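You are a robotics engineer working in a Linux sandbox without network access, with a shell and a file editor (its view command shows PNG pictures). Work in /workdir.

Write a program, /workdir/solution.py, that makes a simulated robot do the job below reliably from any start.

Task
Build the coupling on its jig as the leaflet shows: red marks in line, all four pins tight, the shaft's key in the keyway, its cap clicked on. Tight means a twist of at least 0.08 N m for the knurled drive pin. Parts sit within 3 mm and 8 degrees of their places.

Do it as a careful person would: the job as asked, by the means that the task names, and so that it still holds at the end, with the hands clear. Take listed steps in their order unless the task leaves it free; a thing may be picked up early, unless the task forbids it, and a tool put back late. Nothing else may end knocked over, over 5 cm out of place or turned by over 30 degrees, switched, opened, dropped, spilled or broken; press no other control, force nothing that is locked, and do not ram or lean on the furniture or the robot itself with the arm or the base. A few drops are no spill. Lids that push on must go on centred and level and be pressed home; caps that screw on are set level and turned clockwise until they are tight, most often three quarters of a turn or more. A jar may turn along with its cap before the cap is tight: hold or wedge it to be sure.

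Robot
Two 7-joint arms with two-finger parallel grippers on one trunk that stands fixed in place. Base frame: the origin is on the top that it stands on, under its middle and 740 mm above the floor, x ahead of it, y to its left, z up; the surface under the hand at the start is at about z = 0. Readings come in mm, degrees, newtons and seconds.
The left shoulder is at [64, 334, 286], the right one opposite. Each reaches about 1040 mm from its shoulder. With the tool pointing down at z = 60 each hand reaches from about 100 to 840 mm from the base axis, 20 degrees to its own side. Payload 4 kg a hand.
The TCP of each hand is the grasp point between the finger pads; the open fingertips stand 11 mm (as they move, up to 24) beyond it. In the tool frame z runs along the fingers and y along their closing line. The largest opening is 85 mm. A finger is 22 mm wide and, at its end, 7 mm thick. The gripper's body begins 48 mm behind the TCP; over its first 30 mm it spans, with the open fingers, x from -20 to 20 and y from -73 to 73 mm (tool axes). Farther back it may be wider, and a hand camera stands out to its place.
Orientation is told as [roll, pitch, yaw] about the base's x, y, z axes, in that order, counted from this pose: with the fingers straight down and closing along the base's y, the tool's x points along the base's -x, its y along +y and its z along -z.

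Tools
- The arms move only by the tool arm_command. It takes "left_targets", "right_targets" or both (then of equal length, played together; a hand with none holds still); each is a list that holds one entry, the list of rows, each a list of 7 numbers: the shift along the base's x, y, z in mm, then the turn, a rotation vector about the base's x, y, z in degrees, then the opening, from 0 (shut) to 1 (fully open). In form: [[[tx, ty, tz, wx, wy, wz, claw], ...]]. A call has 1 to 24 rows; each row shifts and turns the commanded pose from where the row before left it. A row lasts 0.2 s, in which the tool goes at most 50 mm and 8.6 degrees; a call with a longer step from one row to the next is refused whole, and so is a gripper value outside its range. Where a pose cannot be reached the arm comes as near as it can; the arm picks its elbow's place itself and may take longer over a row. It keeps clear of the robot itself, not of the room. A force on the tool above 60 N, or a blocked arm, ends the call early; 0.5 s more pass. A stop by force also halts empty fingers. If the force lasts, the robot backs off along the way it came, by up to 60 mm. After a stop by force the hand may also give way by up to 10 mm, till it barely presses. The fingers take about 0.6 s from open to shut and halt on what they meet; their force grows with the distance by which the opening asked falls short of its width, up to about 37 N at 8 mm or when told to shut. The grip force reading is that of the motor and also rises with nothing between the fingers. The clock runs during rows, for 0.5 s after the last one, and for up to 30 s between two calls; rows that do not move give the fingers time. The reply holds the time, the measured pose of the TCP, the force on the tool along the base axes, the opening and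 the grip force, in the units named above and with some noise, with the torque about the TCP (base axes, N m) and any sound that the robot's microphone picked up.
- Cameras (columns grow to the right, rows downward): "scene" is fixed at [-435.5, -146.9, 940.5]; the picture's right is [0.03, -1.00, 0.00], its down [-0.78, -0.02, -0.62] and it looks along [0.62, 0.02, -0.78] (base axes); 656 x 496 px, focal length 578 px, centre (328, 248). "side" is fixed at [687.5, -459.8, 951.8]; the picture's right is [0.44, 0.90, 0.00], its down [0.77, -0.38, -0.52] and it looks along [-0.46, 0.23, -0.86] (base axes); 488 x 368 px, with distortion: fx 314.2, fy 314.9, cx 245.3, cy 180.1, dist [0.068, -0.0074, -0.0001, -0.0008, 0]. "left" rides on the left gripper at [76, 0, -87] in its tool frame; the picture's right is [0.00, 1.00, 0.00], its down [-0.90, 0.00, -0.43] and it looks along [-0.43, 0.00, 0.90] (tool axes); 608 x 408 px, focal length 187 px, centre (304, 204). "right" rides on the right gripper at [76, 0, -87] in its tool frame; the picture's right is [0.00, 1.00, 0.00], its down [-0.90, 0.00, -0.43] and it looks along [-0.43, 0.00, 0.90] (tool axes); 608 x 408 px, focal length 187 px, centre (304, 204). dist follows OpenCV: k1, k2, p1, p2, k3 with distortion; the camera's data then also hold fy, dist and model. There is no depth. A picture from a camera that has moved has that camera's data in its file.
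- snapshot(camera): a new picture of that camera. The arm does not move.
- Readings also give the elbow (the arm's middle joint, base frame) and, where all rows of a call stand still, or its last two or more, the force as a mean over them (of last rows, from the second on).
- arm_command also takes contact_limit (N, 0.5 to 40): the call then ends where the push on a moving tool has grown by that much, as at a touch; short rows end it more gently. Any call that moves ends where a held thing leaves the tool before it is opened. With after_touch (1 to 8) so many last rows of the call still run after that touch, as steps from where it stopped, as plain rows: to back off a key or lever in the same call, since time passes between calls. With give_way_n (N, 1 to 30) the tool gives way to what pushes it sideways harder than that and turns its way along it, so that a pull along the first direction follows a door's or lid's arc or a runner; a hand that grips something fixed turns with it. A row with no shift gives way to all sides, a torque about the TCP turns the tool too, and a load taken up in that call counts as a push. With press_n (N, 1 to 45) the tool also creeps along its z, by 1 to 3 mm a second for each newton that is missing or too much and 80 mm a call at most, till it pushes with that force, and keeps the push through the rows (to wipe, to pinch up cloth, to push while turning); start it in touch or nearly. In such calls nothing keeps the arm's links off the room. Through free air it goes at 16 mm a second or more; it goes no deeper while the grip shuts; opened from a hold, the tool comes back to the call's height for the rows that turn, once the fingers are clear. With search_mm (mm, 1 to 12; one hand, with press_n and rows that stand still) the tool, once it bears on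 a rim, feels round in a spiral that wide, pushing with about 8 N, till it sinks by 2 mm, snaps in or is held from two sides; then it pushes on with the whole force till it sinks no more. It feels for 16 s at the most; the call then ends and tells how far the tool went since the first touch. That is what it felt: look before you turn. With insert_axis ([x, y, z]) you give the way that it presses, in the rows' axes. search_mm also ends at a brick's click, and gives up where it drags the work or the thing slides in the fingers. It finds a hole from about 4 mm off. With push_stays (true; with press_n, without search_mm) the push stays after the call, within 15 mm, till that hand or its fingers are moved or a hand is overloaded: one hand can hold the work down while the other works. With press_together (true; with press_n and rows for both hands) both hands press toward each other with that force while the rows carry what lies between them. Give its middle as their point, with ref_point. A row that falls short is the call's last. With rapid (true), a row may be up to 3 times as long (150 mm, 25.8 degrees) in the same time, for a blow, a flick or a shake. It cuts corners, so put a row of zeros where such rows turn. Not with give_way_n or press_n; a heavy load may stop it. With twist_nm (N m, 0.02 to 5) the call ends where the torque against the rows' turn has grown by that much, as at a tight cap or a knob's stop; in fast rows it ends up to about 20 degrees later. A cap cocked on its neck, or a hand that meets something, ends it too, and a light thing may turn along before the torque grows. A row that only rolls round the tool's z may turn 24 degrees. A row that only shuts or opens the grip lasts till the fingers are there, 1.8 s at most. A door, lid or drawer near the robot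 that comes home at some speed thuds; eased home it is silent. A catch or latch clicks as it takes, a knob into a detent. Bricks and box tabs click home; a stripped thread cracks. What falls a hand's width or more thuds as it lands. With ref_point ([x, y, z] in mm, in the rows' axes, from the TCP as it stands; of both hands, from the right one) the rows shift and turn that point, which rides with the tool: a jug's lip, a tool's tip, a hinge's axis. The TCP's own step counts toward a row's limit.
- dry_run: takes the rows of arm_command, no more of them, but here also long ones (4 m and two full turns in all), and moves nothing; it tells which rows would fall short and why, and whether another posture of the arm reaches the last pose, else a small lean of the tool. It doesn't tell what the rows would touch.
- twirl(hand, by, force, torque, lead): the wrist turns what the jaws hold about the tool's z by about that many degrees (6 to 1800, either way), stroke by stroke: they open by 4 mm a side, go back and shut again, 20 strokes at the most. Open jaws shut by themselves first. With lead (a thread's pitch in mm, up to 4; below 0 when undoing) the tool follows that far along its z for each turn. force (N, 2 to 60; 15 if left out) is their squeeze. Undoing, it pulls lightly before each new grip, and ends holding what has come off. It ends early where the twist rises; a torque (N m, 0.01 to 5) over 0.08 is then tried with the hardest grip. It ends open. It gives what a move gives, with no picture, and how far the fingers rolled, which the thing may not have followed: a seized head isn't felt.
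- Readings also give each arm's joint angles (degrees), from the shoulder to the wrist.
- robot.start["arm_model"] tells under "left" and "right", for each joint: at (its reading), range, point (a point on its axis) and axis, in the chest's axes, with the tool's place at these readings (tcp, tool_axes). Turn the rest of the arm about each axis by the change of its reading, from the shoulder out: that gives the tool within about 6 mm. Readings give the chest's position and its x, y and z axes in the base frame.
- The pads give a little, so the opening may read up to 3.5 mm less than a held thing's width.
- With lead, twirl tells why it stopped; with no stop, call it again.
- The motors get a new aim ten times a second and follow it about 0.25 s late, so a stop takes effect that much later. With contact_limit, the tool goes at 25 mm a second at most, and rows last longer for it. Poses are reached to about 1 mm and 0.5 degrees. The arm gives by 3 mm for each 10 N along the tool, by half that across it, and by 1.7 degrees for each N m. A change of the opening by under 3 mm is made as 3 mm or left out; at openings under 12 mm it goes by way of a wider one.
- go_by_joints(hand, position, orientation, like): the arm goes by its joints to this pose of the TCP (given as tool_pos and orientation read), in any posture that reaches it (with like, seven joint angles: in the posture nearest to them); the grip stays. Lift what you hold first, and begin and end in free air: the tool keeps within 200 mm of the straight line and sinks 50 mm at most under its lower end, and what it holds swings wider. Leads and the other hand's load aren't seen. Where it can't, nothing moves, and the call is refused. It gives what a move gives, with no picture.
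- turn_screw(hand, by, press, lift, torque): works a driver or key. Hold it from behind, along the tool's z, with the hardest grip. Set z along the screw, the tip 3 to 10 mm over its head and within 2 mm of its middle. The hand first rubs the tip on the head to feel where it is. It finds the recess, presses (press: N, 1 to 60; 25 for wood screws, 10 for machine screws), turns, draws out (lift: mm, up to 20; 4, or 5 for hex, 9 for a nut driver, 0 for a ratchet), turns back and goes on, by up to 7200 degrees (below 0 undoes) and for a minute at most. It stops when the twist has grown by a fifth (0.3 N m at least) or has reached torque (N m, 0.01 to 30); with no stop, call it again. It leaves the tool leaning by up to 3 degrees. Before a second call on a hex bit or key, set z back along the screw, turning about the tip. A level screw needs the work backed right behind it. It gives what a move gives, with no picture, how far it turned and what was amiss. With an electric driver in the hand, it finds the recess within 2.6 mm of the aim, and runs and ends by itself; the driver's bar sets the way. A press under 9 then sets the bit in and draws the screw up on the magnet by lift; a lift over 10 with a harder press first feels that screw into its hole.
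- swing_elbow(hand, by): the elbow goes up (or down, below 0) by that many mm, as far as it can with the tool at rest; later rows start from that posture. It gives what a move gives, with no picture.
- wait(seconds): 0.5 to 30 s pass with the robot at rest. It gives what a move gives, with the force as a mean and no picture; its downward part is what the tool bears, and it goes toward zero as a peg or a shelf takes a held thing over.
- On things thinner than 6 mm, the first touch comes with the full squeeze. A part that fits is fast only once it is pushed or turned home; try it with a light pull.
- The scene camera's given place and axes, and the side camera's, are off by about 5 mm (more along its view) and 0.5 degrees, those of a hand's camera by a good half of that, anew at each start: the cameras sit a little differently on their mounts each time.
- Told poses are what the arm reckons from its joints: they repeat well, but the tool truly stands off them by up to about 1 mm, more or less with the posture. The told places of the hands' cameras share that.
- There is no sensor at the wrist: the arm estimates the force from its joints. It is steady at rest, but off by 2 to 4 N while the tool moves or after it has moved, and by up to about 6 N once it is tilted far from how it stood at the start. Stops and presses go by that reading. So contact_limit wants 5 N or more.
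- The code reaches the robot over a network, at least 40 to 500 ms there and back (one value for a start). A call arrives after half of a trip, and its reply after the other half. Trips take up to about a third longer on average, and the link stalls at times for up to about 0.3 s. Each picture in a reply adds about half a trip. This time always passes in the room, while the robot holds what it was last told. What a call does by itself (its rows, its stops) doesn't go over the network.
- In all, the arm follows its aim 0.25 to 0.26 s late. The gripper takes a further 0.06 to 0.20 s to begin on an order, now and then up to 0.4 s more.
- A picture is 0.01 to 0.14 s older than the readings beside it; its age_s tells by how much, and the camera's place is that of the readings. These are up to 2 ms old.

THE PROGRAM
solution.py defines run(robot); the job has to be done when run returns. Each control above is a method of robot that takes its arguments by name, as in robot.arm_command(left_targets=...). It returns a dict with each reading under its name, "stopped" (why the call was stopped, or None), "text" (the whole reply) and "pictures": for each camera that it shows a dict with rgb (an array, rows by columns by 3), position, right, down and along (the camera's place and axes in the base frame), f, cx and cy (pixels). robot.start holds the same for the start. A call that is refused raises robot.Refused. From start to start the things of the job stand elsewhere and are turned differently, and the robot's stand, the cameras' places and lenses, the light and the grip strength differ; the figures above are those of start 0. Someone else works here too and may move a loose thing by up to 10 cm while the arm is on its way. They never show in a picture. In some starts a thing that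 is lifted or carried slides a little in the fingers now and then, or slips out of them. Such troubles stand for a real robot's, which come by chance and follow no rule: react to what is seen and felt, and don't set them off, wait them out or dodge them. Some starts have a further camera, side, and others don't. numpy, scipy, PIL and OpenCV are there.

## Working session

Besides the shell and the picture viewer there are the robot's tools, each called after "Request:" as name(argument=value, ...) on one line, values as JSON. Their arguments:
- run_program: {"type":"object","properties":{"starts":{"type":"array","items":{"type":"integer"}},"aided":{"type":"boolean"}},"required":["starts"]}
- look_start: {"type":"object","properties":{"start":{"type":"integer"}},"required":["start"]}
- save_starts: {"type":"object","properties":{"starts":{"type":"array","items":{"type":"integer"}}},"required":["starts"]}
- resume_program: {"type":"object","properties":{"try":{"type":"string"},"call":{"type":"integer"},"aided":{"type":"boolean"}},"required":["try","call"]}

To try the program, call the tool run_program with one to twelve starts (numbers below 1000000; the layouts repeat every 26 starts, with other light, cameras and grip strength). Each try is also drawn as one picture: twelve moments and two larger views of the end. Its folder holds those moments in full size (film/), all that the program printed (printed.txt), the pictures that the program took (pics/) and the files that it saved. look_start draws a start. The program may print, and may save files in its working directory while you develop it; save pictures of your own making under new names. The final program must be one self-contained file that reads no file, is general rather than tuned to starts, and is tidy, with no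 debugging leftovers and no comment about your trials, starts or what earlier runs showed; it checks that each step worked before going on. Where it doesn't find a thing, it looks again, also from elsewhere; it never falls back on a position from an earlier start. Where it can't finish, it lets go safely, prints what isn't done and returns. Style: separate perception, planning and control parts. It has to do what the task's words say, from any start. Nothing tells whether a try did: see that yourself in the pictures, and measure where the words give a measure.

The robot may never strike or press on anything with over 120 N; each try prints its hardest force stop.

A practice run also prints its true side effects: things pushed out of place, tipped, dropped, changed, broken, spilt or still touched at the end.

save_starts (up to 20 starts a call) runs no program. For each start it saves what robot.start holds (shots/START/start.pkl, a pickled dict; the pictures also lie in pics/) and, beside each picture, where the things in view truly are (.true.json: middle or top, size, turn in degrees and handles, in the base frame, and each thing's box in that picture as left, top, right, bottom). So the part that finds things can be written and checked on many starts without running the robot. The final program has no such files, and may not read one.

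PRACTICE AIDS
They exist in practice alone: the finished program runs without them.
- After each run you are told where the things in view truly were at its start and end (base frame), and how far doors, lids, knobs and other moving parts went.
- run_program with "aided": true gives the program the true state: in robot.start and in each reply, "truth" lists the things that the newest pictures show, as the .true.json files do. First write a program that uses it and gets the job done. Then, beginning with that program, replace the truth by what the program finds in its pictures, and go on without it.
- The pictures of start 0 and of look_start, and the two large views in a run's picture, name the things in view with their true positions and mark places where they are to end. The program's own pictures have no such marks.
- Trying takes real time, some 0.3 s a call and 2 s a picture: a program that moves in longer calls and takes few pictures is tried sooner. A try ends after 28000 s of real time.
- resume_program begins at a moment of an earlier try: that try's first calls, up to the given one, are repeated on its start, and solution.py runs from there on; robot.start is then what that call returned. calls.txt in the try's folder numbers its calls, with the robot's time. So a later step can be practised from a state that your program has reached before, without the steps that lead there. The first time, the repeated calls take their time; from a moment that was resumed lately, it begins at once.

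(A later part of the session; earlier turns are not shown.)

```bash
cd /workdir && cat src/30_vision.py src/35_edges.py
```

```text
# ======================================================================================
# Perception
# ======================================================================================

def ramp(values, zero, one):
    return np.clip((values - zero) / (one - zero), 0.0, 1.0)


def sample(image, pixels):
    pixels = np.asarray(pixels, np.float32)
    return cv2.remap(image, pixels[..., 0], pixels[..., 1], cv2.INTER_LINEAR, borderMode=cv2.BORDER_CONSTANT)


class View:
    """One picture with its camera, what the robot and the leaflet hide of it, and its colours by class."""

    FAR = 5000.0

    def __init__(self, name, picture, robot_spheres):
        self.name = name
        self.told = make_pose(picture["position"], unit([picture[k] for k in ("right", "down", "along")]).T)
        self.pose = self.told
        self.lens = np.array([[picture["f"], 0, picture["cx"] - 0.5],
                              [0, picture.get("fy", picture["f"]), picture["cy"] - 0.5], [0, 0, 1]])
        rgb = np.ascontiguousarray(picture["rgb"][..., :3])
        if "dist" in picture:
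            rgb = cv2.undistort(rgb, self.lens, np.array(picture["dist"], float))
        self.rgb = cv2.GaussianBlur(rgb.astype(np.float32), (0, 0), 0.6)
        self.size = rgb.shape[1::-1]
        self.open_range = np.full(rgb.shape[:2], self.FAR, np.float32)  # how far each pixel sees before something hides it
        self.hide_spheres(robot_spheres)
        self.classes = {name: np.uint8(255.0 * share + 0.5) for name, share in self._classify().items()}

    @property
    def visible(self):
        return self.open_range >= self.FAR

    def colour(self, name):
        """How far each pixel belongs to a colour class, from 0 to 1."""
        return self.classes[name] / np.float32(255.0)

    def project(self, points, pose=None):
        pose = self.pose if pose is None else pose
        local = (points - pose[:3, 3]) @ pose[:3, :3] @ self.lens.T
        return local[..., :2] / np.maximum(local[..., 2:], 1.0)

    def rays(self, stride):
        columns, rows = np.meshgrid(*[np.arange(0, n, stride) + (stride - 1) / 2 for n in self.size])
        pixels = np.stack([columns, rows, np.ones_like(rows)], -1)
        return unit(pixels @ np.linalg.inv(self.lens).T @ self.pose[:3, :3].T).astype(np.float32)

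    def hide_spheres(self, spheres):
        toward = spheres[:, :3] - self.pose[:3, 3]
        distance = np.linalg.norm(toward, axis=1)
        radius = spheres[:, 3] + 2.0 + 0.008 * distance
        outside = distance > radius + 20.0
        edge = np.sqrt(1.0 - (radius[outside] / distance[outside]) ** 2)
        hidden = self.rays(4) @ unit(toward[outside]).T.astype(np.float32) > edge
        self._hide(np.where(hidden, np.float32(distance - radius)[outside], np.float32(self.FAR)).min(-1, initial=self.FAR))

    def hide_block(self, block):
        slopes = self.rays(4) @ block.normals.T
        ranges = (block.offsets - block.normals @ self.pose[:3, 3]) / np.where(np.abs(slopes) < 1e-6, 1e-6, slopes)
        enter, leave = np.where(slopes < 0, ranges, 0.0).max(-1), np.where(slopes < 0, self.FAR, ranges).min(-1)
        self._hide(np.where(enter < leave, enter, self.FAR))

    def _hide(self, ranges):
        ranges = cv2.resize(np.float32(ranges), self.size, interpolation=cv2.INTER_NEAREST)
        self.open_range = np.minimum(self.open_range, cv2.erode(ranges, np.ones((3, 3))))

    def shows(self, points):
        """Whether points (n x 3 or m x n x 3) are in the picture with nothing known to hide them."""
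        pixels = np.round(self.project(points))
        ranges = sample(self.open_range, pixels.reshape(-1, *pixels.shape[-2:])).reshape(pixels.shape[:-1])
        return ranges > np.linalg.norm(points - self.pose[:3, 3], axis=-1)

    def _classify(self):
        """Soft colour classes, taken relative to the blue bench so that the light drops out."""
        log = np.log(self.rgb + 6.0)
        blue, light = log[..., 2] - log[..., 0], log.mean(-1)
        likely = (light > np.log(60.0)) & (log[..., 2] - log[..., 1] > 0.06) & self.visible
        if likely.sum() < 500:
            likely = np.ones_like(likely)
        level = np.percentile(blue[likely], 80)
        for _ in range(3):
            level = np.median(blue[likely & (np.abs(blue - level) < 0.07)])
        log = log - np.median(log[likely & (np.abs(blue - level) < 0.07)], axis=0)
        warm, red, light = log[..., 0] - log[..., 2], log[..., 0] - log[..., 1], log.mean(-1)
        bench = ramp(warm, 0.21, 0.11) * ramp(red, -0.22, -0.12) * ramp(light, -1.15, -0.85) * ramp(light, 0.6, 0.4)
        plain = (1.0 - bench) * ramp(warm, 0.85, 0.6)
        pure_red = ramp(red - 0.62 * warm, -0.03, 0.1)
        return {"bench": bench,
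                "shade": ramp(light, 0.0, -1.0),
                "dark": plain * ramp(light, 0.0, -0.35),
                "pale": plain * ramp(light, -0.5, -0.15),
                "orange": ramp(warm, 0.6, 1.0) * (1.0 - pure_red),
                "red": ramp(red, 0.4, 0.7) * pure_red}


class TopView:
    """Several pictures fused into maps of a part of the bench, one for each height and colour."""

    def __init__(self, views, centre, half_size, step):
        self.views, self.step = views, step
        self.count = (2 * np.asarray(half_size, float) / step * np.ones(2)).astype(int) + 1
        self.corner = np.asarray(centre[:2], float) - (self.count - 1) / 2 * step
        self.cells = np.dstack([*np.meshgrid(*[c + step * np.arange(n) for c, n in zip(self.corner, self.count)]),
                                np.zeros(self.count[::-1])])
        self.weights = [view.visible * cv2.resize(np.maximum(-view.rays(8)[..., 2], 0.0) ** 4, view.size)
                        for view in views]
        self.layers = {}

    def layer(self, height, colour):
        """How much each cell shows that colour ("not ..." turns it round); 0 where nothing sees it."""
        if (height, colour) not in self.layers:
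            total, seen = 0.0, 1e-4
            for view, weight in zip(self.views, self.weights):
                shade = view.colour(colour.removeprefix("not "))
                shade = 1.0 - shade if colour.startswith("not ") else shade
                plane = np.array([[self.step, 0, 0], [0, self.step, 0], [*self.corner, height] - view.pose[:3, 3]])
                both = cv2.warpPerspective(np.dstack([shade * weight, weight]).astype(np.float32),
                                           view.lens @ view.pose[:3, :3].T @ plane.T, tuple(self.count),
                                           flags=cv2.INTER_LINEAR | cv2.WARP_INVERSE_MAP)
                sharpness = (view.lens[0, 0] / max(view.pose[2, 3] - height, 60.0)) ** 2
                total, seen = total + sharpness * both[..., 0], seen + sharpness * both[..., 1]
            self.layers[height, colour] = (total / seen).astype(np.float32)
        return self.layers[height, colour]

    def match(self, pattern, yaws=(0.0,)):
        """Best score and yaw in each cell for a pattern: groups of (points, colour, weight)."""
        pad = int(max(np.linalg.norm(points[:, :2], axis=1).max() for points, _, _ in pattern) / self.step) + 2
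        padded = {(z, colour): np.pad(self.layer(z, colour), pad)
                  for points, colour, _ in pattern for z in set(points[:, 2])}
        columns, rows = self.count
        best, best_yaw = np.zeros((rows, columns), np.float32), np.zeros((rows, columns))
        for yaw in yaws:
            score = np.ones((rows, columns), np.float32)
            for points, colour, weight in pattern:
                offsets = np.round((points @ spin(2, yaw).T)[:, :2] / self.step).astype(int) + pad
                share = sum(padded[z, colour][j:j + rows, i:i + columns] for (i, j), z in zip(offsets, points[:, 2]))
                score *= (share / len(points)) ** weight
            best_yaw[score > best] = yaw
            best = np.maximum(best, score)
        return best, best_yaw

    def peak(self, score, yaw):
        """The best cell of a match, as (score, place, yaw)."""
        smooth = cv2.GaussianBlur(score, (0, 0), 1.0)
        index = np.unravel_index(np.argmax((smooth + score) * (score > 0)), score.shape)
        return float(score[index]), self.cells[index].copy(), float(yaw[index])


def search(views, pattern, centre, half_size, steps):
    """Coarse to fine search for one turnable thing; steps are (mm, degrees). Gives score and pose."""
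    yaw, spread = 0.0, 180.0
    for step, yaw_step in steps:
        top = TopView(views, centre, half_size, step)
        score, centre, yaw = top.peak(*top.match(pattern, yaw + np.arange(-spread, spread, yaw_step)))
        half_size, spread = 3 * step + max(np.abs(p[:, :2]).max() for p, _, _ in pattern), 1.5 * yaw_step
    return score, upright(centre, yaw)


def box_top(box, inset):
    x, y, length, width, height = box
    return grid(x + np.array([-1, 1]) * (length / 2 - inset), y + np.linspace(-1, 1, 6) * (width / 2 - inset), [height])


def box_surroundings(box, distance):
    x, y, length, width, _ = box
    ends = grid([x], y + np.array([-1, 1]) * (width / 2 + distance), [0])
    return np.vstack([ends, grid(x + np.array([-1, 1]) * (length / 2 + distance),
                                 y + np.linspace(-0.5, 0.5, 4) * width, [0])])


def find_jig(views):
    """The fixed flange on its dark plate between the two racks."""
    pattern = [(np.vstack([circle(53, JIG_TOP, 16), circle(23, JIG_TOP, 6)]), "pale", 1.0),
               (circle(72, JIG_TOP, 16), "not pale", 1.0),
               (box_top(JIG_PLATE, 8), "not bench", 0.5),
               (np.vstack([box_top(rack, 8) for rack in RACKS]), "dark", 1.0),
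               (np.vstack([box_surroundings(box, 14) for box in (JIG_PLATE, *RACKS)]), "bench", 1.0)]
    return search(views, pattern, (300, 0), (650, 800), [(8, 4), (2, 1)])


def leaflet_face(across, rise):
    _, depth, height = LEAFLET
    points = grid([0], across, rise)
    points[:, 0] = depth / 2 - points[:, 2] * depth / height
    return points


def find_leaflet(views, jig):
    """The white card that leans back from the jig."""
    half, depth = LEAFLET[0] / 2, LEAFLET[1]
    across = np.linspace(8 - half, half - 8, 9)
    pattern = [(leaflet_face(across, [8]), "pale", 1.0),
               (leaflet_face([8 - half, half - 8], [8, 40, 80, 130]), "pale", 1.0),
               (leaflet_face(across, [130, 250]), "pale", 0.5),
               (grid([depth / 2 + 10], across, [0]), "bench", 1.0),
               (leaflet_face([-10 - half, half + 10], [0, 8, 40]), "bench", 1.0)]
    return search(views, pattern, apply(jig, [(-280, 0, 0)])[0], 560, [(6, 3), (2, 1)])


def find_back_wall(views, jig):
    """How far behind the jig the bench ends."""
    top = TopView(views, apply(jig, [(-300, 0, 0)])[0], 800, 6)
    behind = -(top.cells - jig[:3, 3]) @ jig[:3, 0]
    beside = np.abs((top.cells - jig[:3, 3]) @ jig[:3, 1])
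    cells = behind[(top.layer(0.0, "bench") > 0.4) & (beside < 600) & (behind > 0)]
    counts, edges = np.histogram(cells, np.arange(0, 900, 12))
    return float(edges[np.argmax(counts < 8)])



def outline(kind, eye):
    """Points and tangents, in the thing's frame, of the rims and silhouettes that an eye sees of it."""
    points, tangents, profile = [], [], kind.looks or kind.profile
    rims = [(r - kind.bevel, z, 0, 0) for r, z0, z1 in profile for z in (z0 + kind.chamfer, z1 - kind.chamfer)]
    for radius, z, x, y in rims + list(kind.mouths):
        count = int(np.clip(3 * radius, 20, 110))
        points.append(circle(radius, z, count, (x, y)))
        tangents.append(np.cross(UP, circle(1.0, 0.0, count)))
    distance = np.hypot(*eye[:2])
    for radius, z0, z1 in profile:
        if distance > radius + 1.0:
            feet = (radius - kind.bevel / 2) * direction(azimuth_of(eye) + np.degrees(np.arccos(radius / distance)) * np.array([-1, 1]))
            seen_length = (z1 - z0) * distance / np.hypot(distance, eye[2] - (z0 + z1) / 2)
            heights = np.linspace(z0, z1, int(min(seen_length / 2.0, 9.0)) + 2)[1:-1]
            points.append((feet[:, None] + heights[:, None] * UP).reshape(-1, 3))
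            tangents.append(np.broadcast_to(UP, points[-1].shape))
    points, tangents = np.vstack(points), np.vstack(tangents)
    rays = sight_lines(points, eye)
    seen = np.ones(len(points), bool)
    for radius, z0, z1 in profile:
        within = np.hypot(rays[..., 0], rays[..., 1]) < radius - kind.bevel - 0.1
        seen &= ~(within & (np.abs(rays[..., 2] - (z0 + z1) / 2) < (z1 - z0) / 2 - kind.chamfer - 0.05)).any(-1)
    return points[seen], tangents[seen]


def sight_lines(points, eye):
    return points[:, None] + np.geomspace(0.4, 110.0, 30)[:, None] * unit(eye - points)[:, None]


class Edges:
    """The edges that a thing should show in one view, and where the picture has them."""

    def __init__(self, view, kind, pose, solids):
        self.view = view
        eye = view.pose[:3, 3]
        points, tangents = outline(kind, apply(np.linalg.inv(pose), [eye])[0])
        places = apply(pose, points)
        seen = view.shows(places)
        for solid in solids:
            seen &= (solid.gap(sight_lines(places, eye)[:, 16:]) > 0).all(-1)
        self.points = points[seen]
        along = view.project(apply(pose, self.points + 0.1 * tangents[seen])) - self.pixels(pose)
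        self.normals = unit(along)[:, ::-1] * [1, -1]
        self.found, self.weights = self.pixels(pose), np.zeros(len(self.points))

    def pixels(self, pose, camera=None):
        return self.view.project(apply(pose, self.points), camera)

    def _contrast(self, pixels):
        ahead, behind = (cv2.remap(self.view.rgb, *np.moveaxis(np.float32(pixels + half * self.normals), -1, 0),
                                   cv2.INTER_CUBIC) for half in (0.5, -0.5))
        return np.linalg.norm(ahead - behind, axis=-1)

    def strength(self, poses):
        """For each pose, how much contrast the picture has across the edges."""
        return np.tanh(self._contrast(self.pixels(poses)) / 30.0).sum(-1)

    def measure(self, pose, reach):
        """Finds the strongest edge within so many pixels of each point."""
        offsets = np.arange(-reach, reach + 0.01, 0.125)
        pixels = self.pixels(pose) + offsets[:, None, None] * self.normals
        contrast = self._contrast(pixels)
        best = contrast.argmax(0)
        self.found = pixels[best, np.arange(len(best))]
        self.weights = np.clip(contrast.max(0) / 30.0, 0.0, 1.0) * (best > 0) * (best < len(offsets) - 1)

    def misses(self, pose, camera=None):
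        return ((self.pixels(pose, camera) - self.found) * self.normals).sum(-1) * self.weights


def slid(pose, moves, frame):
    """The pose shifted and turned by each move (x, y, yaw) in the xy plane of a frame."""
    moves = np.asarray(moves, float)
    return frame @ upright(moves * [1, 1, 0], moves[..., 2]) @ np.linalg.inv(frame) @ pose


def offset_pose(numbers):
    """The pose for a shift (mm) and a rotation vector (degrees)."""
    return make_pose(numbers[..., :3], Rotation.from_rotvec(numbers[..., 3:6], degrees=True).as_matrix())


def edges_in(views, kind, pose, solids):
    return [edges for edges in (Edges(view, kind, pose, solids) for view in views) if len(edges.points) > 10]


def polish(views, kind, pose, solids, frame, freedoms, reaches=(2.0, 1.5, 1.25), stiffness=0.01):
    """Moves a thing by some of a frame's six freedoms until its edges lie on the nearest ones in the pictures.

    Gives the share of them that do, and the pose."""
    def moved(numbers):
        return frame @ offset_pose(numbers @ np.eye(6)[freedoms]) @ np.linalg.inv(frame) @ pose

    for reach in reaches:
        edges = edges_in(views, kind, pose, solids)
        if not edges:
            return 0.0, pose
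        for e in edges:
            e.measure(pose, reach)
        pose = moved(least_squares(lambda n: np.concatenate([e.misses(moved(n)) for e in edges] + [stiffness * n]),
                                   np.zeros(len(freedoms)), loss="cauchy", f_scale=0.4, ftol=1e-4).x)
    return np.concatenate([(np.abs(e.misses(pose)) < 0.5) & (e.weights > 0.3) for e in edges]).mean(), pose


def fit_edges(views, kind, pose, solids, spread=4.0, turn=0.0, frame=None):
    """Searches a plane, the level one unless a frame is given, for the place where a thing's edges show."""
    frame = upright(Part(kind, pose).middle) if frame is None else frame
    edges = edges_in(views, kind, pose, solids)
    if not edges:
        return 0.0, pose
    shifts = np.linspace(-spread, spread, 2 * int(spread) + 1)
    poses = slid(pose, grid(shifts, shifts, np.linspace(-turn, turn, 2 * int(turn / 2.5) + 1)), frame)
    pose = poses[np.argmax(sum(e.strength(poses) for e in edges))]
    return polish(views, kind, pose, solids, frame, [0, 1, 5] if turn else [0, 1])


CAMERA_DOUBT = np.array([0.02, 0.02, 0.02, 0.4, 0.4, 0.4])  # pixels of misfit for each mm and degree


def calibrate_camera(views, jig):
    """How a hand camera sits off its told place, from views of the jig. Gives that, the jig and the misfit."""
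    pivot = upright(jig[:3, 3])
    poses = [fit_edges([view], JIG, jig, [], 18.0, 3.0)[1] for view in views]
    numbers = np.zeros(9)
    for reach in (1.5, 2.0, 1.5):
        edges = [Edges(view, JIG, pose, []) for view, pose in zip(views, poses)]
        edges = [(e, pose) for e, pose in zip(edges, poses) if len(e.points) > 10]
        for e, pose in edges:
            e.measure(pose, reach)

        def misses(n):
            return np.concatenate([e.misses(slid(jig, n[6:], pivot), e.view.told @ offset_pose(n)) for e, _ in edges]
                                  + [np.tile(n[:6] * CAMERA_DOUBT, 100)])

        for scale in (3.0, 0.4):
            numbers = least_squares(misses, numbers, loss="cauchy", f_scale=scale).x
        poses = [slid(jig, numbers[6:], pivot)] * len(views)
        for view in views:
            view.pose = view.told @ offset_pose(numbers)
    matched = (np.abs(misses(numbers)[:-600]) < 0.6) & (np.concatenate([e.weights for e, _ in edges]) > 0.3)
    return offset_pose(numbers), poses[0], matched.mean()
```

```bash
cd /workdir && cat src/36_parts.py src/37_strays.py
```

```text
def part_pattern(kind):
    """What a loose part looks like from above, about its middle; x points to its mark or along a pin to its head."""
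    top = kind.length
    if kind is PIN:
        return [(grid([10, 15, 20, 26], [-4.5, 0, 4.5], [10]), "dark", 1.0),
                (grid([-26, -21, -16, -11], [0], [12]), "pale", 1.0),
                (np.vstack([grid([10, 18, 26], [-15, 15], [5]), grid([37], [-4, 4], [5])]), "bench", 1.0),
                (np.vstack([grid([-24, -16, -8], [-11, 11], [9]), [(-38, 0, 9)]]), "not pale", 1.0)]
    around = (circle(kind.radius + 9, 4, 16), "bench", 0.5)
    if kind is FLANGE:
        return [(np.vstack([circle(55, 12, 20), circle(31, 12, 10)]), "pale", 1.0), (circle(68, 6, 20), "bench", 1.0),
                (grid([36, 42, 48, 54], [0], [12]), "red", 0.3)]
    colour, radii = kind.colours[0], {BUSH: [8.5], SPACER: [14, 18], CAP: [4, 9]}.get(kind, [2, 7])
    return [(np.vstack([circle(r, top, 12) for r in radii]), colour, 1.5),
            (circle(kind.radius + 5, top, 16), "not " + colour, 1.5), around]


def open_bench(station, points, boxes, margin):
    """Whether points lie clear of the jig's flange, of these boxes and of the stock at the wall."""
    x, y, _ = np.moveaxis((points - station.jig[:3, 3]) @ station.jig[:3, :3], -1, 0)
    free = (np.hypot(x, y) > FLANGE_RADIUS) & (x > STOCK_DEPTH - 80 - station.wall)
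    for box_x, box_y, length, width, _ in boxes:
        free &= (np.abs(x - box_x) > length / 2 + margin) | (np.abs(y - box_y) > width / 2 + margin)
    return free


def in_the_open(station, part):
    """Whether nothing but the bench is under a part."""
    axis = np.array([part.point(z) for z in np.linspace(0.0, part.kind.length, 5)])
    return open_bench(station, axis, (JIG_PLATE, *RACKS), 0.0).all()


def find_parts(views, station, centre, half_size, step, kinds, least):
    """The loose parts that the views show in a part of the bench, as (score, part), the surest first."""
    top = TopView(views, centre, half_size, step)
    free, found = open_bench(station, top.cells, RACKS, 0.0), []
    for kind in kinds:
        score, yaw = top.match(part_pattern(kind), np.arange(0, 360, 7.5) if kind in (PIN, FLANGE) else [0.0])
        score *= free
        for _ in range(kind.count + 3):
            value, place, turn = top.peak(score, yaw)
            if value > least:
                found.append((value, Part(kind, resting_pose(kind, place, turn))))
            score[np.linalg.norm(top.cells - place, axis=-1) < 1.5 * kind.radius + 4] = 0
    kept = []
    for value, part in sorted(found, key=lambda pair: -pair[0]):
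        if not any(overlap(part, other) for _, other in kept):
            kept.append((value, part))
    return kept


def overlap(part, other):
    a, b = (np.array([p.point(z)[:2] for z in np.linspace(6, p.kind.length - 6, 6)]) for p in (part, other))
    return np.linalg.norm(a[:, None] - b, axis=-1).min() < 0.7 * (part.kind.radius + other.kind.radius)


def best_views(views, point, count):
    """The views that show a point largest."""
    def size(view):
        toward = point - view.pose[:3, 3]
        return view.shows(point + circle(8.0, 0.0, 6)).all() * view.lens[0, 0] * -toward[2] / (toward @ toward)

    return [view for view in sorted(views, key=size, reverse=True)[:count] if size(view) > 0]


def refine_part(views, part, solids):
    """Sets a loose part's place and turn on the level by its edges; gives the share of them that the views bear out."""
    turn = 5.0 if part.kind is FLANGE or part.lying else 0.0
    share, part.pose = fit_edges(views, part.kind, part.pose, solids, 4.0, turn)
    return share


def turn_to_mark(views, flange):
    """Turns the flange's pose to its red mark; gives how plainly that shows."""
    turns = flange.pose @ upright((0, 0, 0), np.arange(0.0, 360.0, 1.0))
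    marks = apply(turns, grid([36, 42, 48, 54], [-1.5, 1.5], [FLANGE_PLATE]))
    red = sum(sample(view.colour("red"), view.project(marks)).mean(-1) for view in views) / len(views)
    flange.pose = turns[np.argmax(red)]
    return red.max()


def key_at_foot(views, shaft, solids):
    """Which way the shaft's black key points, if it is at the foot. Gives how plainly it shows, and the pose turned to it."""
    heights = np.arange(5.0, 24.0, 3.0)
    key = np.vstack([grid([12.2], [-1.5, 0.0, 1.5], heights), grid([10.8], [-1.8, 1.8], heights)])
    beside = np.array([10.3 * direction(a) + z * UP for a in (-42.0, -32.0, 32.0, 42.0) for z in heights])
    turns = np.arange(0.0, 360.0, 1.0)
    poses = shaft @ upright((0, 0, 0), turns)
    middles = apply(poses, [(12.0, 0.0, 14.0)])[:, 0]
    total, weight = np.zeros(len(turns)), np.zeros(len(turns))
    for view in views:
        eye = view.pose[:3, 3]
        toward = apply(np.linalg.inv(poses), [eye])[:, 0] - 14.0 * UP
        facing = ramp(unit(toward[:, :2])[:, 0], 0.35, 0.7) * ramp(np.hypot(*unit(toward[0])[:2]), 0.15, 0.4)
        facing *= view.shows(middles) * (least_gap(solids, sight_lines(middles, eye)[:, 16:], np.zeros(14)) > 0)
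        inside, outside = (sample(view.colour("shade"), view.project(apply(poses, p))).mean(-1) for p in (key, beside))
        total, weight = total + facing * (inside - outside), weight + facing
    score = total / (weight + 0.15)
    best = np.argmax(score)
    near = np.arange(best - 20, best + 21)
    crest = np.maximum(score[near % 360] - 0.6 * score[best], 0.0) + 1e-9
    return score[best], shaft @ upright((0, 0, 0), np.average(near, weights=crest))


def turn_to_key(views, shaft, solids):
    """Turns the shaft's pose to its key, at whichever end that is; tells whether the views show it."""
    plainness, pose = max((key_at_foot(views, end.pose, solids) for end in (shaft, shaft.reversed())), key=lambda pair: pair[0])
    if plainness > 0.35:
        shaft.pose = pose
    return plainness > 0.35


def list_parts(views, station):
    """The likeliest loose parts on the whole bench, as many of each kind as the coupling takes."""
    rated = []
    for score, part in find_parts(views, station, station.jig[:3, 3], 680, 2.0, KINDS, 0.25):
        share = refine_part(best_views(views, part.middle, 3), part, [])
        if share > 0.25 and score * share > 0.1:
            rated.append((score * share, part))
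    rated.sort(key=lambda pair: -pair[0])
    return [part for kind in KINDS for part in [p for _, p in rated if p.kind is kind][:kind.count]]


class ColourVolume:
    """For each point of a box, how well all the views that see it agree on a colour there."""

    STEP = 2.0

    def __init__(self, views, colours, solids, centre, half_size):
        self.half_counts = np.ceil(np.asarray(half_size) / (3 * self.STEP)).astype(int) * 3 + 1
        self.corner, shape = centre - self.STEP * self.half_counts, tuple(2 * self.half_counts + 1)
        first = self.corner + self.STEP * np.moveaxis(np.indices((3, *shape[1:])), 0, -1)
        slabs = [self._slab(views, colours, solids, first + (self.STEP * k, 0, 0)) for k in range(0, shape[0], 3)]
        self.values = dict(zip(colours, np.concatenate(slabs, 1)))

    @staticmethod
    def _slab(views, colours, solids, cells):
        points, coarse = cells.reshape(3, -1, 3), cells[1, 1::3, 1::3]
        doubt, seen = np.zeros((len(colours), *points.shape[:2])), 0.0
        for view in views:
            lines = sight_lines(coarse.reshape(-1, 3), view.pose[:3, 3])[:, 14::2]
            free = np.reshape(least_gap(solids, lines, np.zeros(lines.shape[1]), 1.0) > 0, coarse.shape[:2])
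            free = np.kron(free, np.ones((3, 3))).ravel() * view.shows(points)
            pixels, seen = view.project(points), seen + free
            doubt += [free * (1.0 - sample(view.colour(colour), pixels)) ** 2 for colour in colours]
        trust = (1.0 - 0.6 ** (seen + 1)) * np.all([solid.gap(points) > -2.0 for solid in solids], axis=0)
        return np.float32(trust * np.exp(-2.0 * doubt)).reshape(-1, *cells.shape[:3])

    def at(self, colour, points):
        return map_coordinates(self.values[colour], np.moveaxis(points - self.corner, -1, 0) / self.STEP, order=1)

    def best_shift(self, probes, reach):
        """Where, within reach of the box's middle, weighted points fit best: as (score, place)."""
        low = self.half_counts - np.int32(np.asarray(reach) / self.STEP)
        size = 2 * (self.half_counts - low) + 1
        total = np.zeros(size, np.float32)
        for colour, points, weight in probes:
            for i, j, k in low + np.round(points / self.STEP).astype(int):
                total += weight * self.values[colour][i:i + size[0], j:j + size[1], k:k + size[2]]
        return total.max(), self.corner + self.STEP * (low + np.unravel_index(total.argmax(), size))


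def colour_probes(kind):
    """Points about a part's middle as (colour, points, weight): those in it count for, those round it against."""
    probes = []
    for (radius, z0, z1), colour in zip(kind.looks or kind.profile, kind.colours):
        heights = np.linspace(z0 + 1.5, z1 - 1.5, int((z1 - z0) / 12) + 2)
        count = 8 if radius < 15.0 else 14
        inside = np.vstack([circle(max(radius - 2.0, 0.6 * radius), z, count) for z in heights])
        outside = np.vstack([circle(radius + 3.5, z, count) for z in heights]
                            + [circle(0.7 * radius, z, count) for z in (z0 - 3.5, z1 + 3.5) if not 0 < z < kind.length])
        share = (z1 - z0) / kind.length
        probes += [(colour, points - kind.length / 2 * UP, sign * share / len(points)) for points, sign in ((inside, 1), (outside, -1))]
    return probes


def fit_stray(views, kind, place, reach, solids):
    """A part that may lie any way within reach (x, y, z) of a place. Gives how sure that is, and the part."""
    probes, random = colour_probes(kind), np.random.default_rng(0)
    volume = ColourVolume(views, set(kind.colours), solids, place, np.add(reach, np.hypot(kind.radius, kind.length / 2) + 6.0))
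    guesses = []
    for rise in range(90, -1 if kind.reversible else -91, -15):
        for heading in np.linspace(0, 360, max(1, round(24 * np.cos(np.radians(rise)))), endpoint=False):
            axes = lying_pose(kind, place, heading, rise)[:3, :3]
            score, middle = volume.best_shift([(c, points @ axes.T, w) for c, points, w in probes], reach)
            guesses.append((score, make_pose(middle, axes)))
    distinct = []
    for _, frame in sorted(guesses, key=lambda guess: -guess[0]):
        if all(frame[:3, 2] @ f[:3, 2] < 0.9 or np.linalg.norm(frame[:3, 3] - f[:3, 3]) > 10.0 for f in distinct):
            distinct.append(frame)

    def colour_score(frames):
        return sum(w * volume.at(c, apply(frames, points)).sum(-1) for c, points, w in probes)

    rated = []
    for frame in distinct[:8]:
        for size in (1.0, 0.6, 0.3):
            frames = frame @ offset_pose(size * random.normal(0, 1, (300, 6)) * [1.5, 1.5, 1.5, 5.0, 5.0, 0.0])
            frame = frames[np.argmax(colour_score(frames))]
        part = Part(kind, frame @ upright(-kind.length / 2 * UP))
        for guess in [part] if kind.reversible or len(kind.profile) > 1 else [part, part.reversed()]:
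            share = polish_stray(views, guess, solids)
            rated.append((share * np.sqrt(max(colour_score(guess.pose @ upright(kind.length / 2 * UP)), 0.01)), guess))
    return max(rated, key=lambda pair: pair[0])


def fit_lying(views, kind, place, solids):
    """A part that lies about a place on a surface of its own colour, so that only its edges tell it."""
    poses = (lying_pose(kind, place + kind.radius * UP, heading) for heading in np.arange(0.0, 180.0, 12.0))
    parts = [Part(kind, fit_edges(views, kind, pose, solids, 30.0)[1]) for pose in poses]
    return max(((0.45 * polish_stray(views, part, solids), part) for part in parts), key=lambda pair: pair[0])


def polish_stray(views, part, solids):
    """Sets a part's whole pose by its edges; gives the share of them that the views bear out, or 0 if it cannot be there."""
    kind = part.kind
    if kind is FLANGE:
        turn_to_mark(views, part)
    frame = part.pose @ upright(kind.length / 2 * UP)
    share, part.pose = polish(views, kind, part.pose, solids, frame, list(range(6 if kind is FLANGE else 5)), (2.5, 2.0, 1.25))
    if kind.reversible and part.tilt > 90.0:
        part.pose = part.reversed().pose
    buried = least_gap(solids, part_spheres(kind, part.pose)[:, None, :3], np.zeros(1)) < 0.0
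    return share if buried.mean() < 0.4 else 0.0


def settle_stray(views, part, solids):
    """Sets a part that nearly stands or lies on the open bench exactly so."""
    kind, axis = part.kind, part.pose[:3, 2]
    if min(part.tilt, 180.0 - part.tilt) < 12.0 and abs(part.middle[2] - kind.length / 2) < 4.0:
        axis, height = np.sign(axis[2]) * UP, kind.length / 2
    elif abs(part.tilt - 90.0) < 12.0 and abs(part.middle[2] - kind.radius) < 4.0:
        axis, height = unit(axis * (1, 1, 0)), kind.radius
    else:
        return
    across = unit(np.cross(axis, part.pose[:3, 0]))
    part.pose = make_pose(part.middle * (1, 1, 0) + height * UP - kind.length / 2 * axis,
                          np.column_stack([np.cross(across, axis), across, axis]))
    refine_part(views, part, solids)


def shows_in_seat(views, part, solids):
    """Whether the views show a part in that pose on the jig, as far as it stands out."""
    share, _ = fit_edges(views, part.kind, part.pose, solids, 1.0)
    return share > 0.45


def hide_listed(view, station):
    """Blanks the jig and the listed parts out of a view, and gives it."""
    walls = [(*direction(azimuth), FLANGE_RADIUS) for azimuth in np.arange(0.0, 360.0, 30.0)]
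    view.hide_block(Block(station.jig, [*walls, (0, 0, 1, JIG_TOP), (0, 0, -1, -JIG_PLATE[4])], 1.0))
    for part in station.parts:
        view.hide_spheres(part_spheres(part.kind, part.pose))
    return view


def unexplained_spots(views, station, kind, near, half_size):
    """Places on the bench where the views show a patch of this kind's colours, the likeliest first."""
    top = TopView(views, near, half_size, 3.0)
    size = np.sqrt(kind.radius * max(kind.radius, kind.length / 2)) / 3.0
    score = np.zeros(top.cells.shape[:2], np.float32)
    for colour in set(kind.colours):
        free = open_bench(station, top.cells, (JIG_PLATE, *RACKS) if colour == "dark" else (), 4.0)
        for height in (12.0, 30.0):
            shown = top.layer(height, colour) * free
            patch = cv2.GaussianBlur(shown, (0, 0), 0.5 * size) - 2.0 * cv2.GaussianBlur(shown, (0, 0), 3.0 * size)
            score = np.maximum(score, patch)
    score *= 0.6 + 0.4 * np.exp(-np.linalg.norm((top.cells - near)[..., :2], axis=-1) / 150.0)
    spots = []
    while score.max() > 0.1 and len(spots) < 3:
        spots.append(top.cells[np.unravel_index(score.argmax(), score.shape)])
        score[np.linalg.norm(top.cells - spots[-1], axis=-1) < kind.radius + kind.length / 2 + 10.0] = 0.0
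    return spots
```

```bash
cd /workdir && cat src/40_arm.py src/50_plan.py
```

```text
# ======================================================================================
# Planning: the robot's shape and kinematics, obstacles, paths and grasps
# ======================================================================================

FINGER_HALF_WIDTH = 11.0
FULL_OPENING = 85.0


def fingertip_reach(opening):
    """How far the fingertips stand beyond the TCP; the fingers ride on parallel links."""
    return np.sqrt(56.8 ** 2 - (opening / 2 - 5.5) ** 2) - 32.2


def hand_spheres(opening):
    """Spheres (x, y, z, radius) in the tool frame that cover the hand and the wrist."""
    tip, jaw = fingertip_reach(opening), opening / 2
    spheres = [(0, 0, -112, 40), (0, 0, -150, 41), (0, 0, -190, 39), (0, 0, -230, 39), (0, 0, -270, 44),
               (84, 0, -103, 24), (55, 0, -118, 12), (-45, 0, -92, 20), (-45, 0, -117, 20)]
    for s in (-1, 1):
        spheres += [(x, s * (jaw + y), tip - 1, 1) for x in (-10, -3.5, 3.5, 10) for y in (1, 6)]
        spheres += [(x, s * (jaw + 3.5), tip - back, 3.8) for x in (-7.5, 0, 7.5) for back in (5, 12, 19)]
        spheres += [(x, s * (jaw + 5.5), tip - back, 5.5) for x in (-5.5, 5.5) for back in (27, 35)]
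        spheres += [(0, s * (jaw + 16), tip - 52, 15), (0, s * (jaw / 2 + 36), tip / 2 - 62, 17),
                    (0, s * 55, -75, 19), (0, s * 18, -70, 22), (62, s * 24, -152, 26)]
    return np.array(spheres, float)


class Block:
    """A convex obstacle, given by its faces as (outward normal, offset) in the frame of a pose."""

    def __init__(self, pose, faces, margin):
        faces = np.array(faces, float)
        self.normals = faces[:, :3] @ pose[:3, :3].T
        self.offsets = faces[:, 3] + self.normals @ pose[:3, 3] + margin

    @classmethod
    def box(cls, pose, length, width, height, margin):
        return cls(pose, [(1, 0, 0, length / 2), (-1, 0, 0, length / 2), (0, 1, 0, width / 2),
                          (0, -1, 0, width / 2), (0, 0, 1, height)], margin)

    def gap(self, points):
        return (points @ self.normals.T - self.offsets).max(-1)


class Post:
    """An upright cylinder."""

    def __init__(self, centre, radius, top, margin):
        self.centre, self.radius, self.top = np.array(centre[:2], float), radius + margin, top + margin

    def gap(self, points):
        side = np.hypot(points[..., 0] - self.centre[0], points[..., 1] - self.centre[1]) - self.radius
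        above = points[..., 2] - self.top
        return np.where((side > 0) & (above > 0), np.hypot(side, above), np.maximum(side, above))


def segment_gap(points, a, b):
    along = b - a
    t = ((points - a) * along).sum(-1) / np.maximum((along * along).sum(-1), 1e-9)
    return np.linalg.norm(points - a - np.clip(t, 0, 1)[..., None] * along, axis=-1)


class Rod:
    """A cylinder with round ends."""

    def __init__(self, a, b, radius, margin):
        self.a, self.b, self.radius = np.array(a, float), np.array(b, float), radius + margin

    def gap(self, points):
        return segment_gap(points, self.a, self.b) - self.radius


def each_gap(solids, centres, radii, cap):
    """For each solid its smallest gap, up to the cap, to each set of spheres (... x n x 3)."""
    gaps = np.full((len(solids), *centres.shape[:-2]), float(cap))
    middle = centres.mean(-2)
    extent = (np.linalg.norm(centres - middle[..., None, :], axis=-1) + radii).max(-1)
    for gap, solid in zip(gaps, solids):
        near = solid.gap(middle) - extent < cap
        if near.any():
            gap[near] = np.minimum(cap, (solid.gap(centres[near]) - radii).min(-1))
    return gaps


def least_gap(solids, centres, radii, cap=40.0):
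    return each_gap(solids, centres, radii, cap).min(0, initial=cap)


FLOOR = Block(np.eye(4), [(0, 0, 1, 0)], 0.5)
HEADROOM = Block(np.eye(4), [(0, 0, 1, SHAFT.length)], 4.0)  # no loose part stands higher
SELF_MARGIN = 15.0
MAST = [Post((0, 0), 52, 50, 8.0),
        Block.box(upright((-12, 0, 0)), 190, 68, 114, SELF_MARGIN),
        Rod((0, 0, 110), (-150, 0, 680), 24, SELF_MARGIN),
        Rod((-150, 0, 700), (-150, 0, 900), 100, SELF_MARGIN)]


class ArmModel:
    """Kinematics and rough shape of one arm; all methods take many postures at once."""

    JOINT_AXES = (2, 1, 2, 1, 2, 1, 2)
    # Links as (joints before it, both ends as (sideways, up) in the stretched arm, radius).
    LINKS = ((0, (0, 0), (0, 200), 47), (1, (-22, 286), (32, 286), 50), (2, (32, 300), (12, 470), 46),
             (3, (12, 470), (32, 690), 46), (3, (-22, 706), (32, 706), 50), (4, (-20, 720), (0, 880), 42),
             (5, (0, 880), (-15, 1010), 37), (5, (-20, 1021), (20, 1021), 40))

    def __init__(self, start, side):
        model = start["arm_model"][side]
        chest = make_pose(start["chest position"], np.array(start["chest axes"], float).T)
        carry, self.points, self.signs = chest, [], []
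        for axis, point, at, index in zip(model["axis"], model["point"], model["at"], self.JOINT_AXES):
            self.points.append(apply(carry, [point])[0])
            self.signs.append(np.sign((carry[:3, :3] @ axis)[index]))
            back = Rotation.from_rotvec(-at * unit(axis), degrees=True).as_matrix()
            carry = carry @ make_pose(point - back @ point, back)
        self.points, self.signs = np.array(self.points), np.array(self.signs)
        self.tool = carry @ make_pose(model["tcp"], np.array(model["tool_axes"], float).T)
        self.tool[:3, :3] = np.round(self.tool[:3, :3])
        self.low, self.high = np.array(model["range"], float).T
        self.base = np.array([*self.points[0, :2], 0.0])
        self.shoulder = self.base + UP * self.points[1, 2]
        self.upper, self.fore, self.hand = np.diff([*self.points[[1, 3, 5], 2], self.tool[2, 3]])
        outward = np.sign(self.points[2, 1] - self.points[0, 1])
        self.link_ends = np.array([[self.base + (0, outward * y, z) for y, z in ends] for _, *ends, _ in self.LINKS])
        self.link_radii = np.array([link[3] for link in self.LINKS], float)

    def frames(self, joints):
        """How each link, from the base out, is moved from its place in the stretched arm."""
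        frames = [np.broadcast_to(np.eye(4), joints.shape[:-1] + (4, 4))]
        for k, index in enumerate(self.JOINT_AXES):
            turn = spin(index, self.signs[k] * joints[..., k])
            frames.append(frames[-1] @ make_pose(self.points[k] - turn @ self.points[k], turn))
        return frames

    def forward(self, joints):
        return self.frames(joints)[-1] @ self.tool

    def links(self, frames):
        return np.stack([apply(frames[link[0]], ends) for link, ends in zip(self.LINKS, self.link_ends)], -3)

    def joint_room(self, joints):
        return np.minimum(joints - self.low, self.high - joints).min(-1)

    def inverse(self, poses, swivel, shoulder_flip, wrist_flip):
        """Joint angles for tool poses with the elbow swung by swivel, and whether they reach them."""
        aim = poses[..., :3, 3] - self.hand * poses[..., :3, 2]
        for _ in range(4):
            joints = self._inverse_without_offsets(aim, poses[..., :3, :3], swivel, shoulder_flip, wrist_flip)
            miss = poses[..., :3, 3] - self.forward(joints)[..., :3, 3]
            aim = aim + miss
        return joints, np.linalg.norm(miss, axis=-1) < 1.5

    def _inverse_without_offsets(self, wrist, axes, swivel, shoulder_flip, wrist_flip):
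        span = np.linalg.norm(wrist - self.shoulder, axis=-1, keepdims=True)
        out = (wrist - self.shoulder) / span
        span = np.clip(span, self.upper - self.fore + 1, self.upper + self.fore - 1)
        along = (self.upper ** 2 - self.fore ** 2 + span ** 2) / (2 * span)
        high = unit(UP - out * out[..., 2:])
        swivel = np.radians(swivel)[..., None]
        upper = along * out + np.sqrt(self.upper ** 2 - along ** 2) * (
            np.cos(swivel) * high + np.sin(swivel) * np.cross(out, high))
        fore = unit(span * out - upper)
        a1 = azimuth_of(upper) + 180.0 * shoulder_flip
        a2 = np.degrees(np.arccos(np.clip(upper[..., 2] / self.upper, -1, 1))) * (1 - 2 * shoulder_flip)
        frame = spin(2, a1) @ spin(1, a2)
        local = np.einsum("...ji,...j->...i", frame, fore)
        a3, a4 = azimuth_of(local), np.degrees(np.arccos(np.clip(local[..., 2], -1, 1)))
        rest = np.swapaxes(frame @ spin(2, a3) @ spin(1, a4), -1, -2) @ axes @ self.tool[:3, :3].T
        a5 = azimuth_of(rest[..., 2]) + 180.0 * wrist_flip
        a6 = np.degrees(np.arccos(np.clip(rest[..., 2, 2], -1, 1))) * (1 - 2 * wrist_flip)
        a7 = np.degrees(np.arctan2(rest[..., 2, 1], -rest[..., 2, 0])) + 180.0 * wrist_flip
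        return wrap(np.stack([a1, a2, a3, a4, a5, a6, a7], -1) * self.signs)

    def follow(self, joints, poses):
        """The postures that the arm passes as its tool goes to the poses with least joint motion."""
        for _ in range(5):
            frames = self.frames(joints)
            tool = frames[-1] @ self.tool
            axes = np.stack([s * f[..., :3, i] for f, i, s in zip(frames, self.JOINT_AXES, self.signs)], -2)
            pivots = np.stack([apply(f, [p])[..., 0, :] for f, p in zip(frames, self.points)], -2)
            jacobian = np.concatenate([np.cross(axes, tool[..., None, :3, 3] - pivots) / 300.0, axes], -1)
            turn = 0.5 * np.cross(tool[..., :3, :3], poses[..., :3, :3], axis=-2).sum(-1)
            miss = np.concatenate([(poses[..., :3, 3] - tool[..., :3, 3]) / 300.0, turn], -1)
            normal = np.swapaxes(jacobian, -1, -2) @ jacobian + 1e-4 * np.eye(6)
            joints = joints + np.degrees(jacobian @ np.linalg.solve(normal, miss[..., None]))[..., 0]
        return joints, np.linalg.norm(miss, axis=-1) < 0.003


def part_solids(part, margin=2.0):
    if 6.0 < part.tilt < 174.0 and part.kind.length > part.kind.radius:
        return [Rod(part.point(z0 + min(r, (z1 - z0) / 2) / 2), part.point(z1 - min(r, (z1 - z0) / 2) / 2), r, margin)
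                for r, z0, z1 in part.kind.profile]
    rise = np.sin(np.radians(part.tilt))
    return [Post(part.middle, r, max(part.point(z0)[2], part.point(z1)[2]) + r * rise, margin) for r, z0, z1 in part.kind.profile]


def part_spheres(kind, in_hand):
    """Spheres in the tool frame that cover a held part."""
    spheres = []
    for radius, z0, z1 in kind.profile:
        if radius > z1 - z0:
            spheres += [(*p, 9.0) for r in (radius - 7, radius / 2) for p in circle(r, (z0 + z1) / 2, int(r / 2.5) + 3)]
        else:
            spheres += [(0, 0, z, radius + 1) for z in np.linspace(z0 + radius / 2, z1 - radius / 2, 4)]
    spheres = np.array(spheres, float)
    return np.column_stack([apply(in_hand, spheres[:, :3]), spheres[:, 3]])


@dataclass
class Reach:
    """One way for an arm to do something: the tool poses in turn, and the posture at the first."""
    side: str
    poses: np.ndarray
    joints: np.ndarray
    cost: float
    index: int


class Planner:
    """Finds postures and paths that keep clear of the room, the parts and the robot itself."""

    POSTURES = grid([0, -20, 20, -42, 42, -65, 65], [0, 1], [0, 1])
    FOLDS = ((-28, 100), (-20, 90), (-10, 80), (8, 72))  # shoulder and elbow angles that keep the hand high and near
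    ROOMY = 20.0  # a gap beyond this is as good as any

    def __init__(self, start, station):
        self.station = station
        self.models = {side: ArmModel(start, side) for side in SIDES}
        self.joints = {side: np.array(start[f"{side}_joint angles"], float) for side in SIDES}
        self.camera_place = {side: apply(np.linalg.inv(self.models[side].forward(self.joints[side])),
                                         [start["pictures"][side]["position"]])[0] for side in SIDES}
        self.rest = {}
        self.random = np.random.default_rng(0)

    # ---- obstacles

    def leaflet(self, margin):
        width, depth, height = LEAFLET
        slope = unit([height, 0, depth])
        return Block(self.station.leaflet, [(*slope, slope[0] * depth / 2), (-1, 0, 0, depth / 2), (0, 0, 1, height),
                                            (0, 0, -1, 0), (0, 1, 0, width / 2), (0, -1, 0, width / 2)], margin)

    def furniture(self):
        station = self.station
        return [self.leaflet(12.0), Block(station.jig, [(1, 0, 0, -station.wall)], 40.0),
                Block(station.jig, [(1, 0, 0, STOCK_DEPTH - station.wall), (0, 0, 1, STOCK_HEIGHT)], 10.0)]

    def known_solids(self, without=()):
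        jig = self.station.jig
        solids = [Post(jig[:3, 3], FLANGE_RADIUS, JIG_TOP, 1.0)]
        solids += [Block.box(jig @ upright((x, y, 0)), *size, 1.5) for x, y, *size in (JIG_PLATE, *RACKS)]
        return solids + [s for part in self.station.parts if part not in without for s in part_solids(part)]

    def bench_solids(self, without=()):
        """What is known to stand on the bench, and the room that parts still to be found may take up."""
        unknown = [HEADROOM, Post(self.station.jig[:3, 3], FLANGE_RADIUS, self.station.coupling_top() + 25.0, 4.0)]
        return self.known_solids(without) + ([] if self.station.surveyed else unknown)

    def arm_solids(self, side, joints):
        model = self.models[side]
        frames = model.frames(joints)
        rods = [Rod(a, b, r, SELF_MARGIN) for (a, b), r in zip(model.links(frames), model.link_radii)]
        wrist, palm, left, right = apply(frames[-1] @ model.tool, [(0, 0, -300), (25, 0, -130), (0, 45, -20), (0, -45, -20)])
        return rods + [Rod(wrist, palm, 55, SELF_MARGIN), Rod(palm, left, 60, SELF_MARGIN), Rod(palm, right, 60, SELF_MARGIN),
                       Rod(palm, palm, 90, SELF_MARGIN)]

    def large_solids(self, side, other_at_rest=True):
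        other = other_side(side)
        joints = self.rest[other] if other_at_rest and other in self.rest else self.joints[other]
        return self.furniture() + MAST + self.arm_solids(other, joints)

    def robot_spheres(self, hands):
        """Spheres that cover the whole robot as it stands, to tell what it hides in a picture."""
        pole = MAST[2]
        spheres = [(*p, 24) for p in np.linspace(pole.a, pole.b, 30)] + [(0, 0, 12, 52), (0, 0, 60, 45)]
        spheres += [(*p, 16) for p in grid(np.linspace(-92, 68, 9), [-19, 0, 19], [103])]
        for side, model in self.models.items():
            frames, hand = model.frames(self.joints[side]), hands[side]
            spheres += [(*p, r) for ends, r in zip(model.links(frames), model.link_radii) for p in np.linspace(*ends, 8)]
            spheres += list(np.column_stack([apply(frames[-1] @ model.tool, hand[:, :3]), hand[:, 3]]))
        return np.array(spheres)

    # ---- gaps

    def hand_gap(self, poses, spheres, solids):
        centres = apply(poses, spheres[:, :3])
        return least_gap(solids, centres, spheres[:, 3])

    def limb_gap(self, side, joints, spheres, large):
        """The gap of the arm's links to large things, and of its hand to its own links."""
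        model = self.models[side]
        frames = model.frames(joints)
        ends = model.links(frames)
        shares = np.linspace(0, 1, 4)[:, None]
        centres = ends[..., 2:, None, 0, :] * (1 - shares) + ends[..., 2:, None, 1, :] * shares
        radii = np.repeat(model.link_radii[2:], len(shares))
        centres = centres.reshape(joints.shape[:-1] + (len(radii), 3))
        gap = np.minimum(least_gap(large, centres, radii), (centres[..., 2] - radii).min(-1) - 80.0)
        hand = apply(frames[-1] @ model.tool, spheres[:, :3])
        for k in range(4):
            own = segment_gap(hand, ends[..., k, None, 0, :], ends[..., k, None, 1, :]) - spheres[:, 3]
            gap = np.minimum(gap, own.min(-1) - model.link_radii[k] - SELF_MARGIN)
        return gap

    # ---- postures

    def reach(self, side, poses, spheres, solids, costs=0.0, limit=40, carried_from=None):
        """Ways to pass the tool poses of each row (n x k x 4 x 4) in one posture, the best first.

        spheres holds the hand's spheres for each of the k poses; carried_from, the postures that a load comes from."""
        model, large = self.models[side], self.large_solids(side)
        wrists = poses[..., :3, 3] - model.hand * poses[..., :3, 2]
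        span = np.linalg.norm(wrists - model.shoulder, axis=-1)
        rows = np.flatnonzero(((span > 245) & (span < model.upper + model.fore - 4)).all(-1))
        costs = np.broadcast_to(costs, len(poses))
        origins = np.broadcast_to(self.joints[side] if carried_from is None else carried_from, (len(poses), 7))
        toll = 1 / 250 if carried_from is None else 1 / 60
        gaps = np.full((len(solids + large) + 1, len(rows)), self.ROOMY)
        for k in reversed(range(poses.shape[1])):
            centres = apply(poses[rows, k], spheres[k][:, :3])
            gaps = np.minimum(gaps, each_gap([FLOOR, *solids, *large], centres, spheres[k][:, 3], self.ROOMY))
            rows, gaps = rows[gaps.min(0) >= 0], gaps[:, gaps.min(0) >= 0]
        costs = costs[rows] + ((1 - gaps[1:] / self.ROOMY) ** 4 + ramp(gaps[1:], 3.0, 0.0)).sum(0)
        order = np.argsort(costs, kind="stable")
        found = []
        for first in range(0, len(order), 60):
            batch = order[first:first + 60]
            joints, cost = self._postures(side, poses[rows[batch]], spheres[-1], large, origins[rows[batch]], toll)
            found += [Reach(side, poses[rows[b]], q, c + costs[b], rows[b])
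                      for b, q, c in zip(batch, joints, cost) if np.isfinite(c)]
            if len(found) >= limit:
                break
        return sorted(found, key=lambda way: way.cost)

    def _postures(self, side, poses, spheres, large, origins, toll):
        model, count = self.models[side], len(self.POSTURES)
        options = np.tile(self.POSTURES, (len(poses), 1))
        row = np.repeat(np.arange(len(poses)), count)
        first, ok = model.inverse(poses[row, 0], *options.T)
        cost = (options[:, 0] / 45) ** 2 + 0.5 * options[:, 1] + 0.3 * options[:, 2]
        cost += toll * np.abs((first - origins[row]) * [1, 1, 1, 1, 1, 1, 0.5]).max(-1)
        alive = np.flatnonzero(ok)
        joints = first[alive]
        for k in range(poses.shape[1]):
            if k:
                joints, ok = model.follow(joints, poses[row[alive], k])
                alive, joints = alive[ok], joints[ok]
            room = np.minimum(model.joint_room(joints) + 4.0 * (joints[:, 3] > 130), np.abs(joints[:, 5]) - 6.0)
            room = np.minimum(room, np.minimum(joints[:, 3] - 6.0, model.joint_room(joints) * 3))
            alive, joints, room = alive[room > 6], joints[room > 6], room[room > 6]
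            gap = self.limb_gap(side, joints, spheres, large)
            cost[alive] += (np.maximum(0, 1 - room / 25) ** 2 * 2 + np.maximum(0, 1 - gap / 40) ** 2 * 2) / poses.shape[1]
            alive, joints = alive[gap >= 0], joints[gap >= 0]
        total = np.full(len(row), np.inf)
        total[alive] = cost[alive]
        best = total.reshape(-1, count).argmin(-1) + count * np.arange(len(poses))
        return first[best], total[best]

    def viewpoint(self, side, target, aim, spheres, heading=None, lean=0.0):
        """The best pose from which the target lies at the aim, a point of the tool frame; or None."""
        options = grid(np.arange(0, 360, 15), np.arange(-45, 61, 15))
        poses = tool_pose((0, 0, 0), *options.T)
        poses[:, :3, 3] = target - apply(poses, [aim])[:, 0]
        costs = ((options[:, 1] - lean) / 20) ** 2
        if heading is not None:
            costs += (wrap(options[:, 0] - heading) / 30) ** 2
        eyes = apply(poses, [self.camera_place[side]])
        lines = eyes + np.linspace(0, 0.95, 12)[:, None] * (target - eyes)
        blockers = [self.leaflet(12.0), *MAST, *(Post(m.base, 47, 330, 10.0) for m in self.models.values())]
        costs += 6.0 * (least_gap(blockers, lines, np.zeros(12)) < -5)
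        ways = self.reach(side, poses[:, None], [spheres], self.bench_solids() + [HEADROOM], costs, limit=12)
        return ways[0] if ways else None

    def choose_rest(self):
        """For each arm a high, folded posture that it can swing to and that points away from the work."""
        spheres, large = hand_spheres(FULL_OPENING), self.furniture() + MAST
        for side, model in self.models.items():
            swings = np.arange(-160, 161, 5.0)
            joints = np.array([[[swing, lean, 0, bend, 0, 100, 0] for swing in swings]
                               for lean, bend in self.FOLDS]) * model.signs
            tool = model.forward(joints)
            gap = np.minimum(self.limb_gap(side, joints, spheres, large), self.hand_gap(tool, spheres, large))
            blocked = np.cumsum(gap < self.ROOMY, axis=1)
            now = np.argmin(np.abs(joints[0, :, 0] - self.joints[side][0]))
            free = (blocked == blocked[:, now, None]) & (gap >= self.ROOMY)
            elbow = model.links(model.frames(joints))[..., 4, 0, :]
            intrusion = sum(np.exp(-np.linalg.norm((point - busy)[..., :2], axis=-1) / 200)
                            for point in (tool[..., :3, 3], elbow)
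                            for busy in (self.station.jig[:3, 3], self.models[other_side(side)].base))
            score = 10 * free + gap / 400 - intrusion - np.abs(swings - swings[now]) / 1500
            self.rest[side] = joints[np.unravel_index(np.argmax(score), score.shape)]
```

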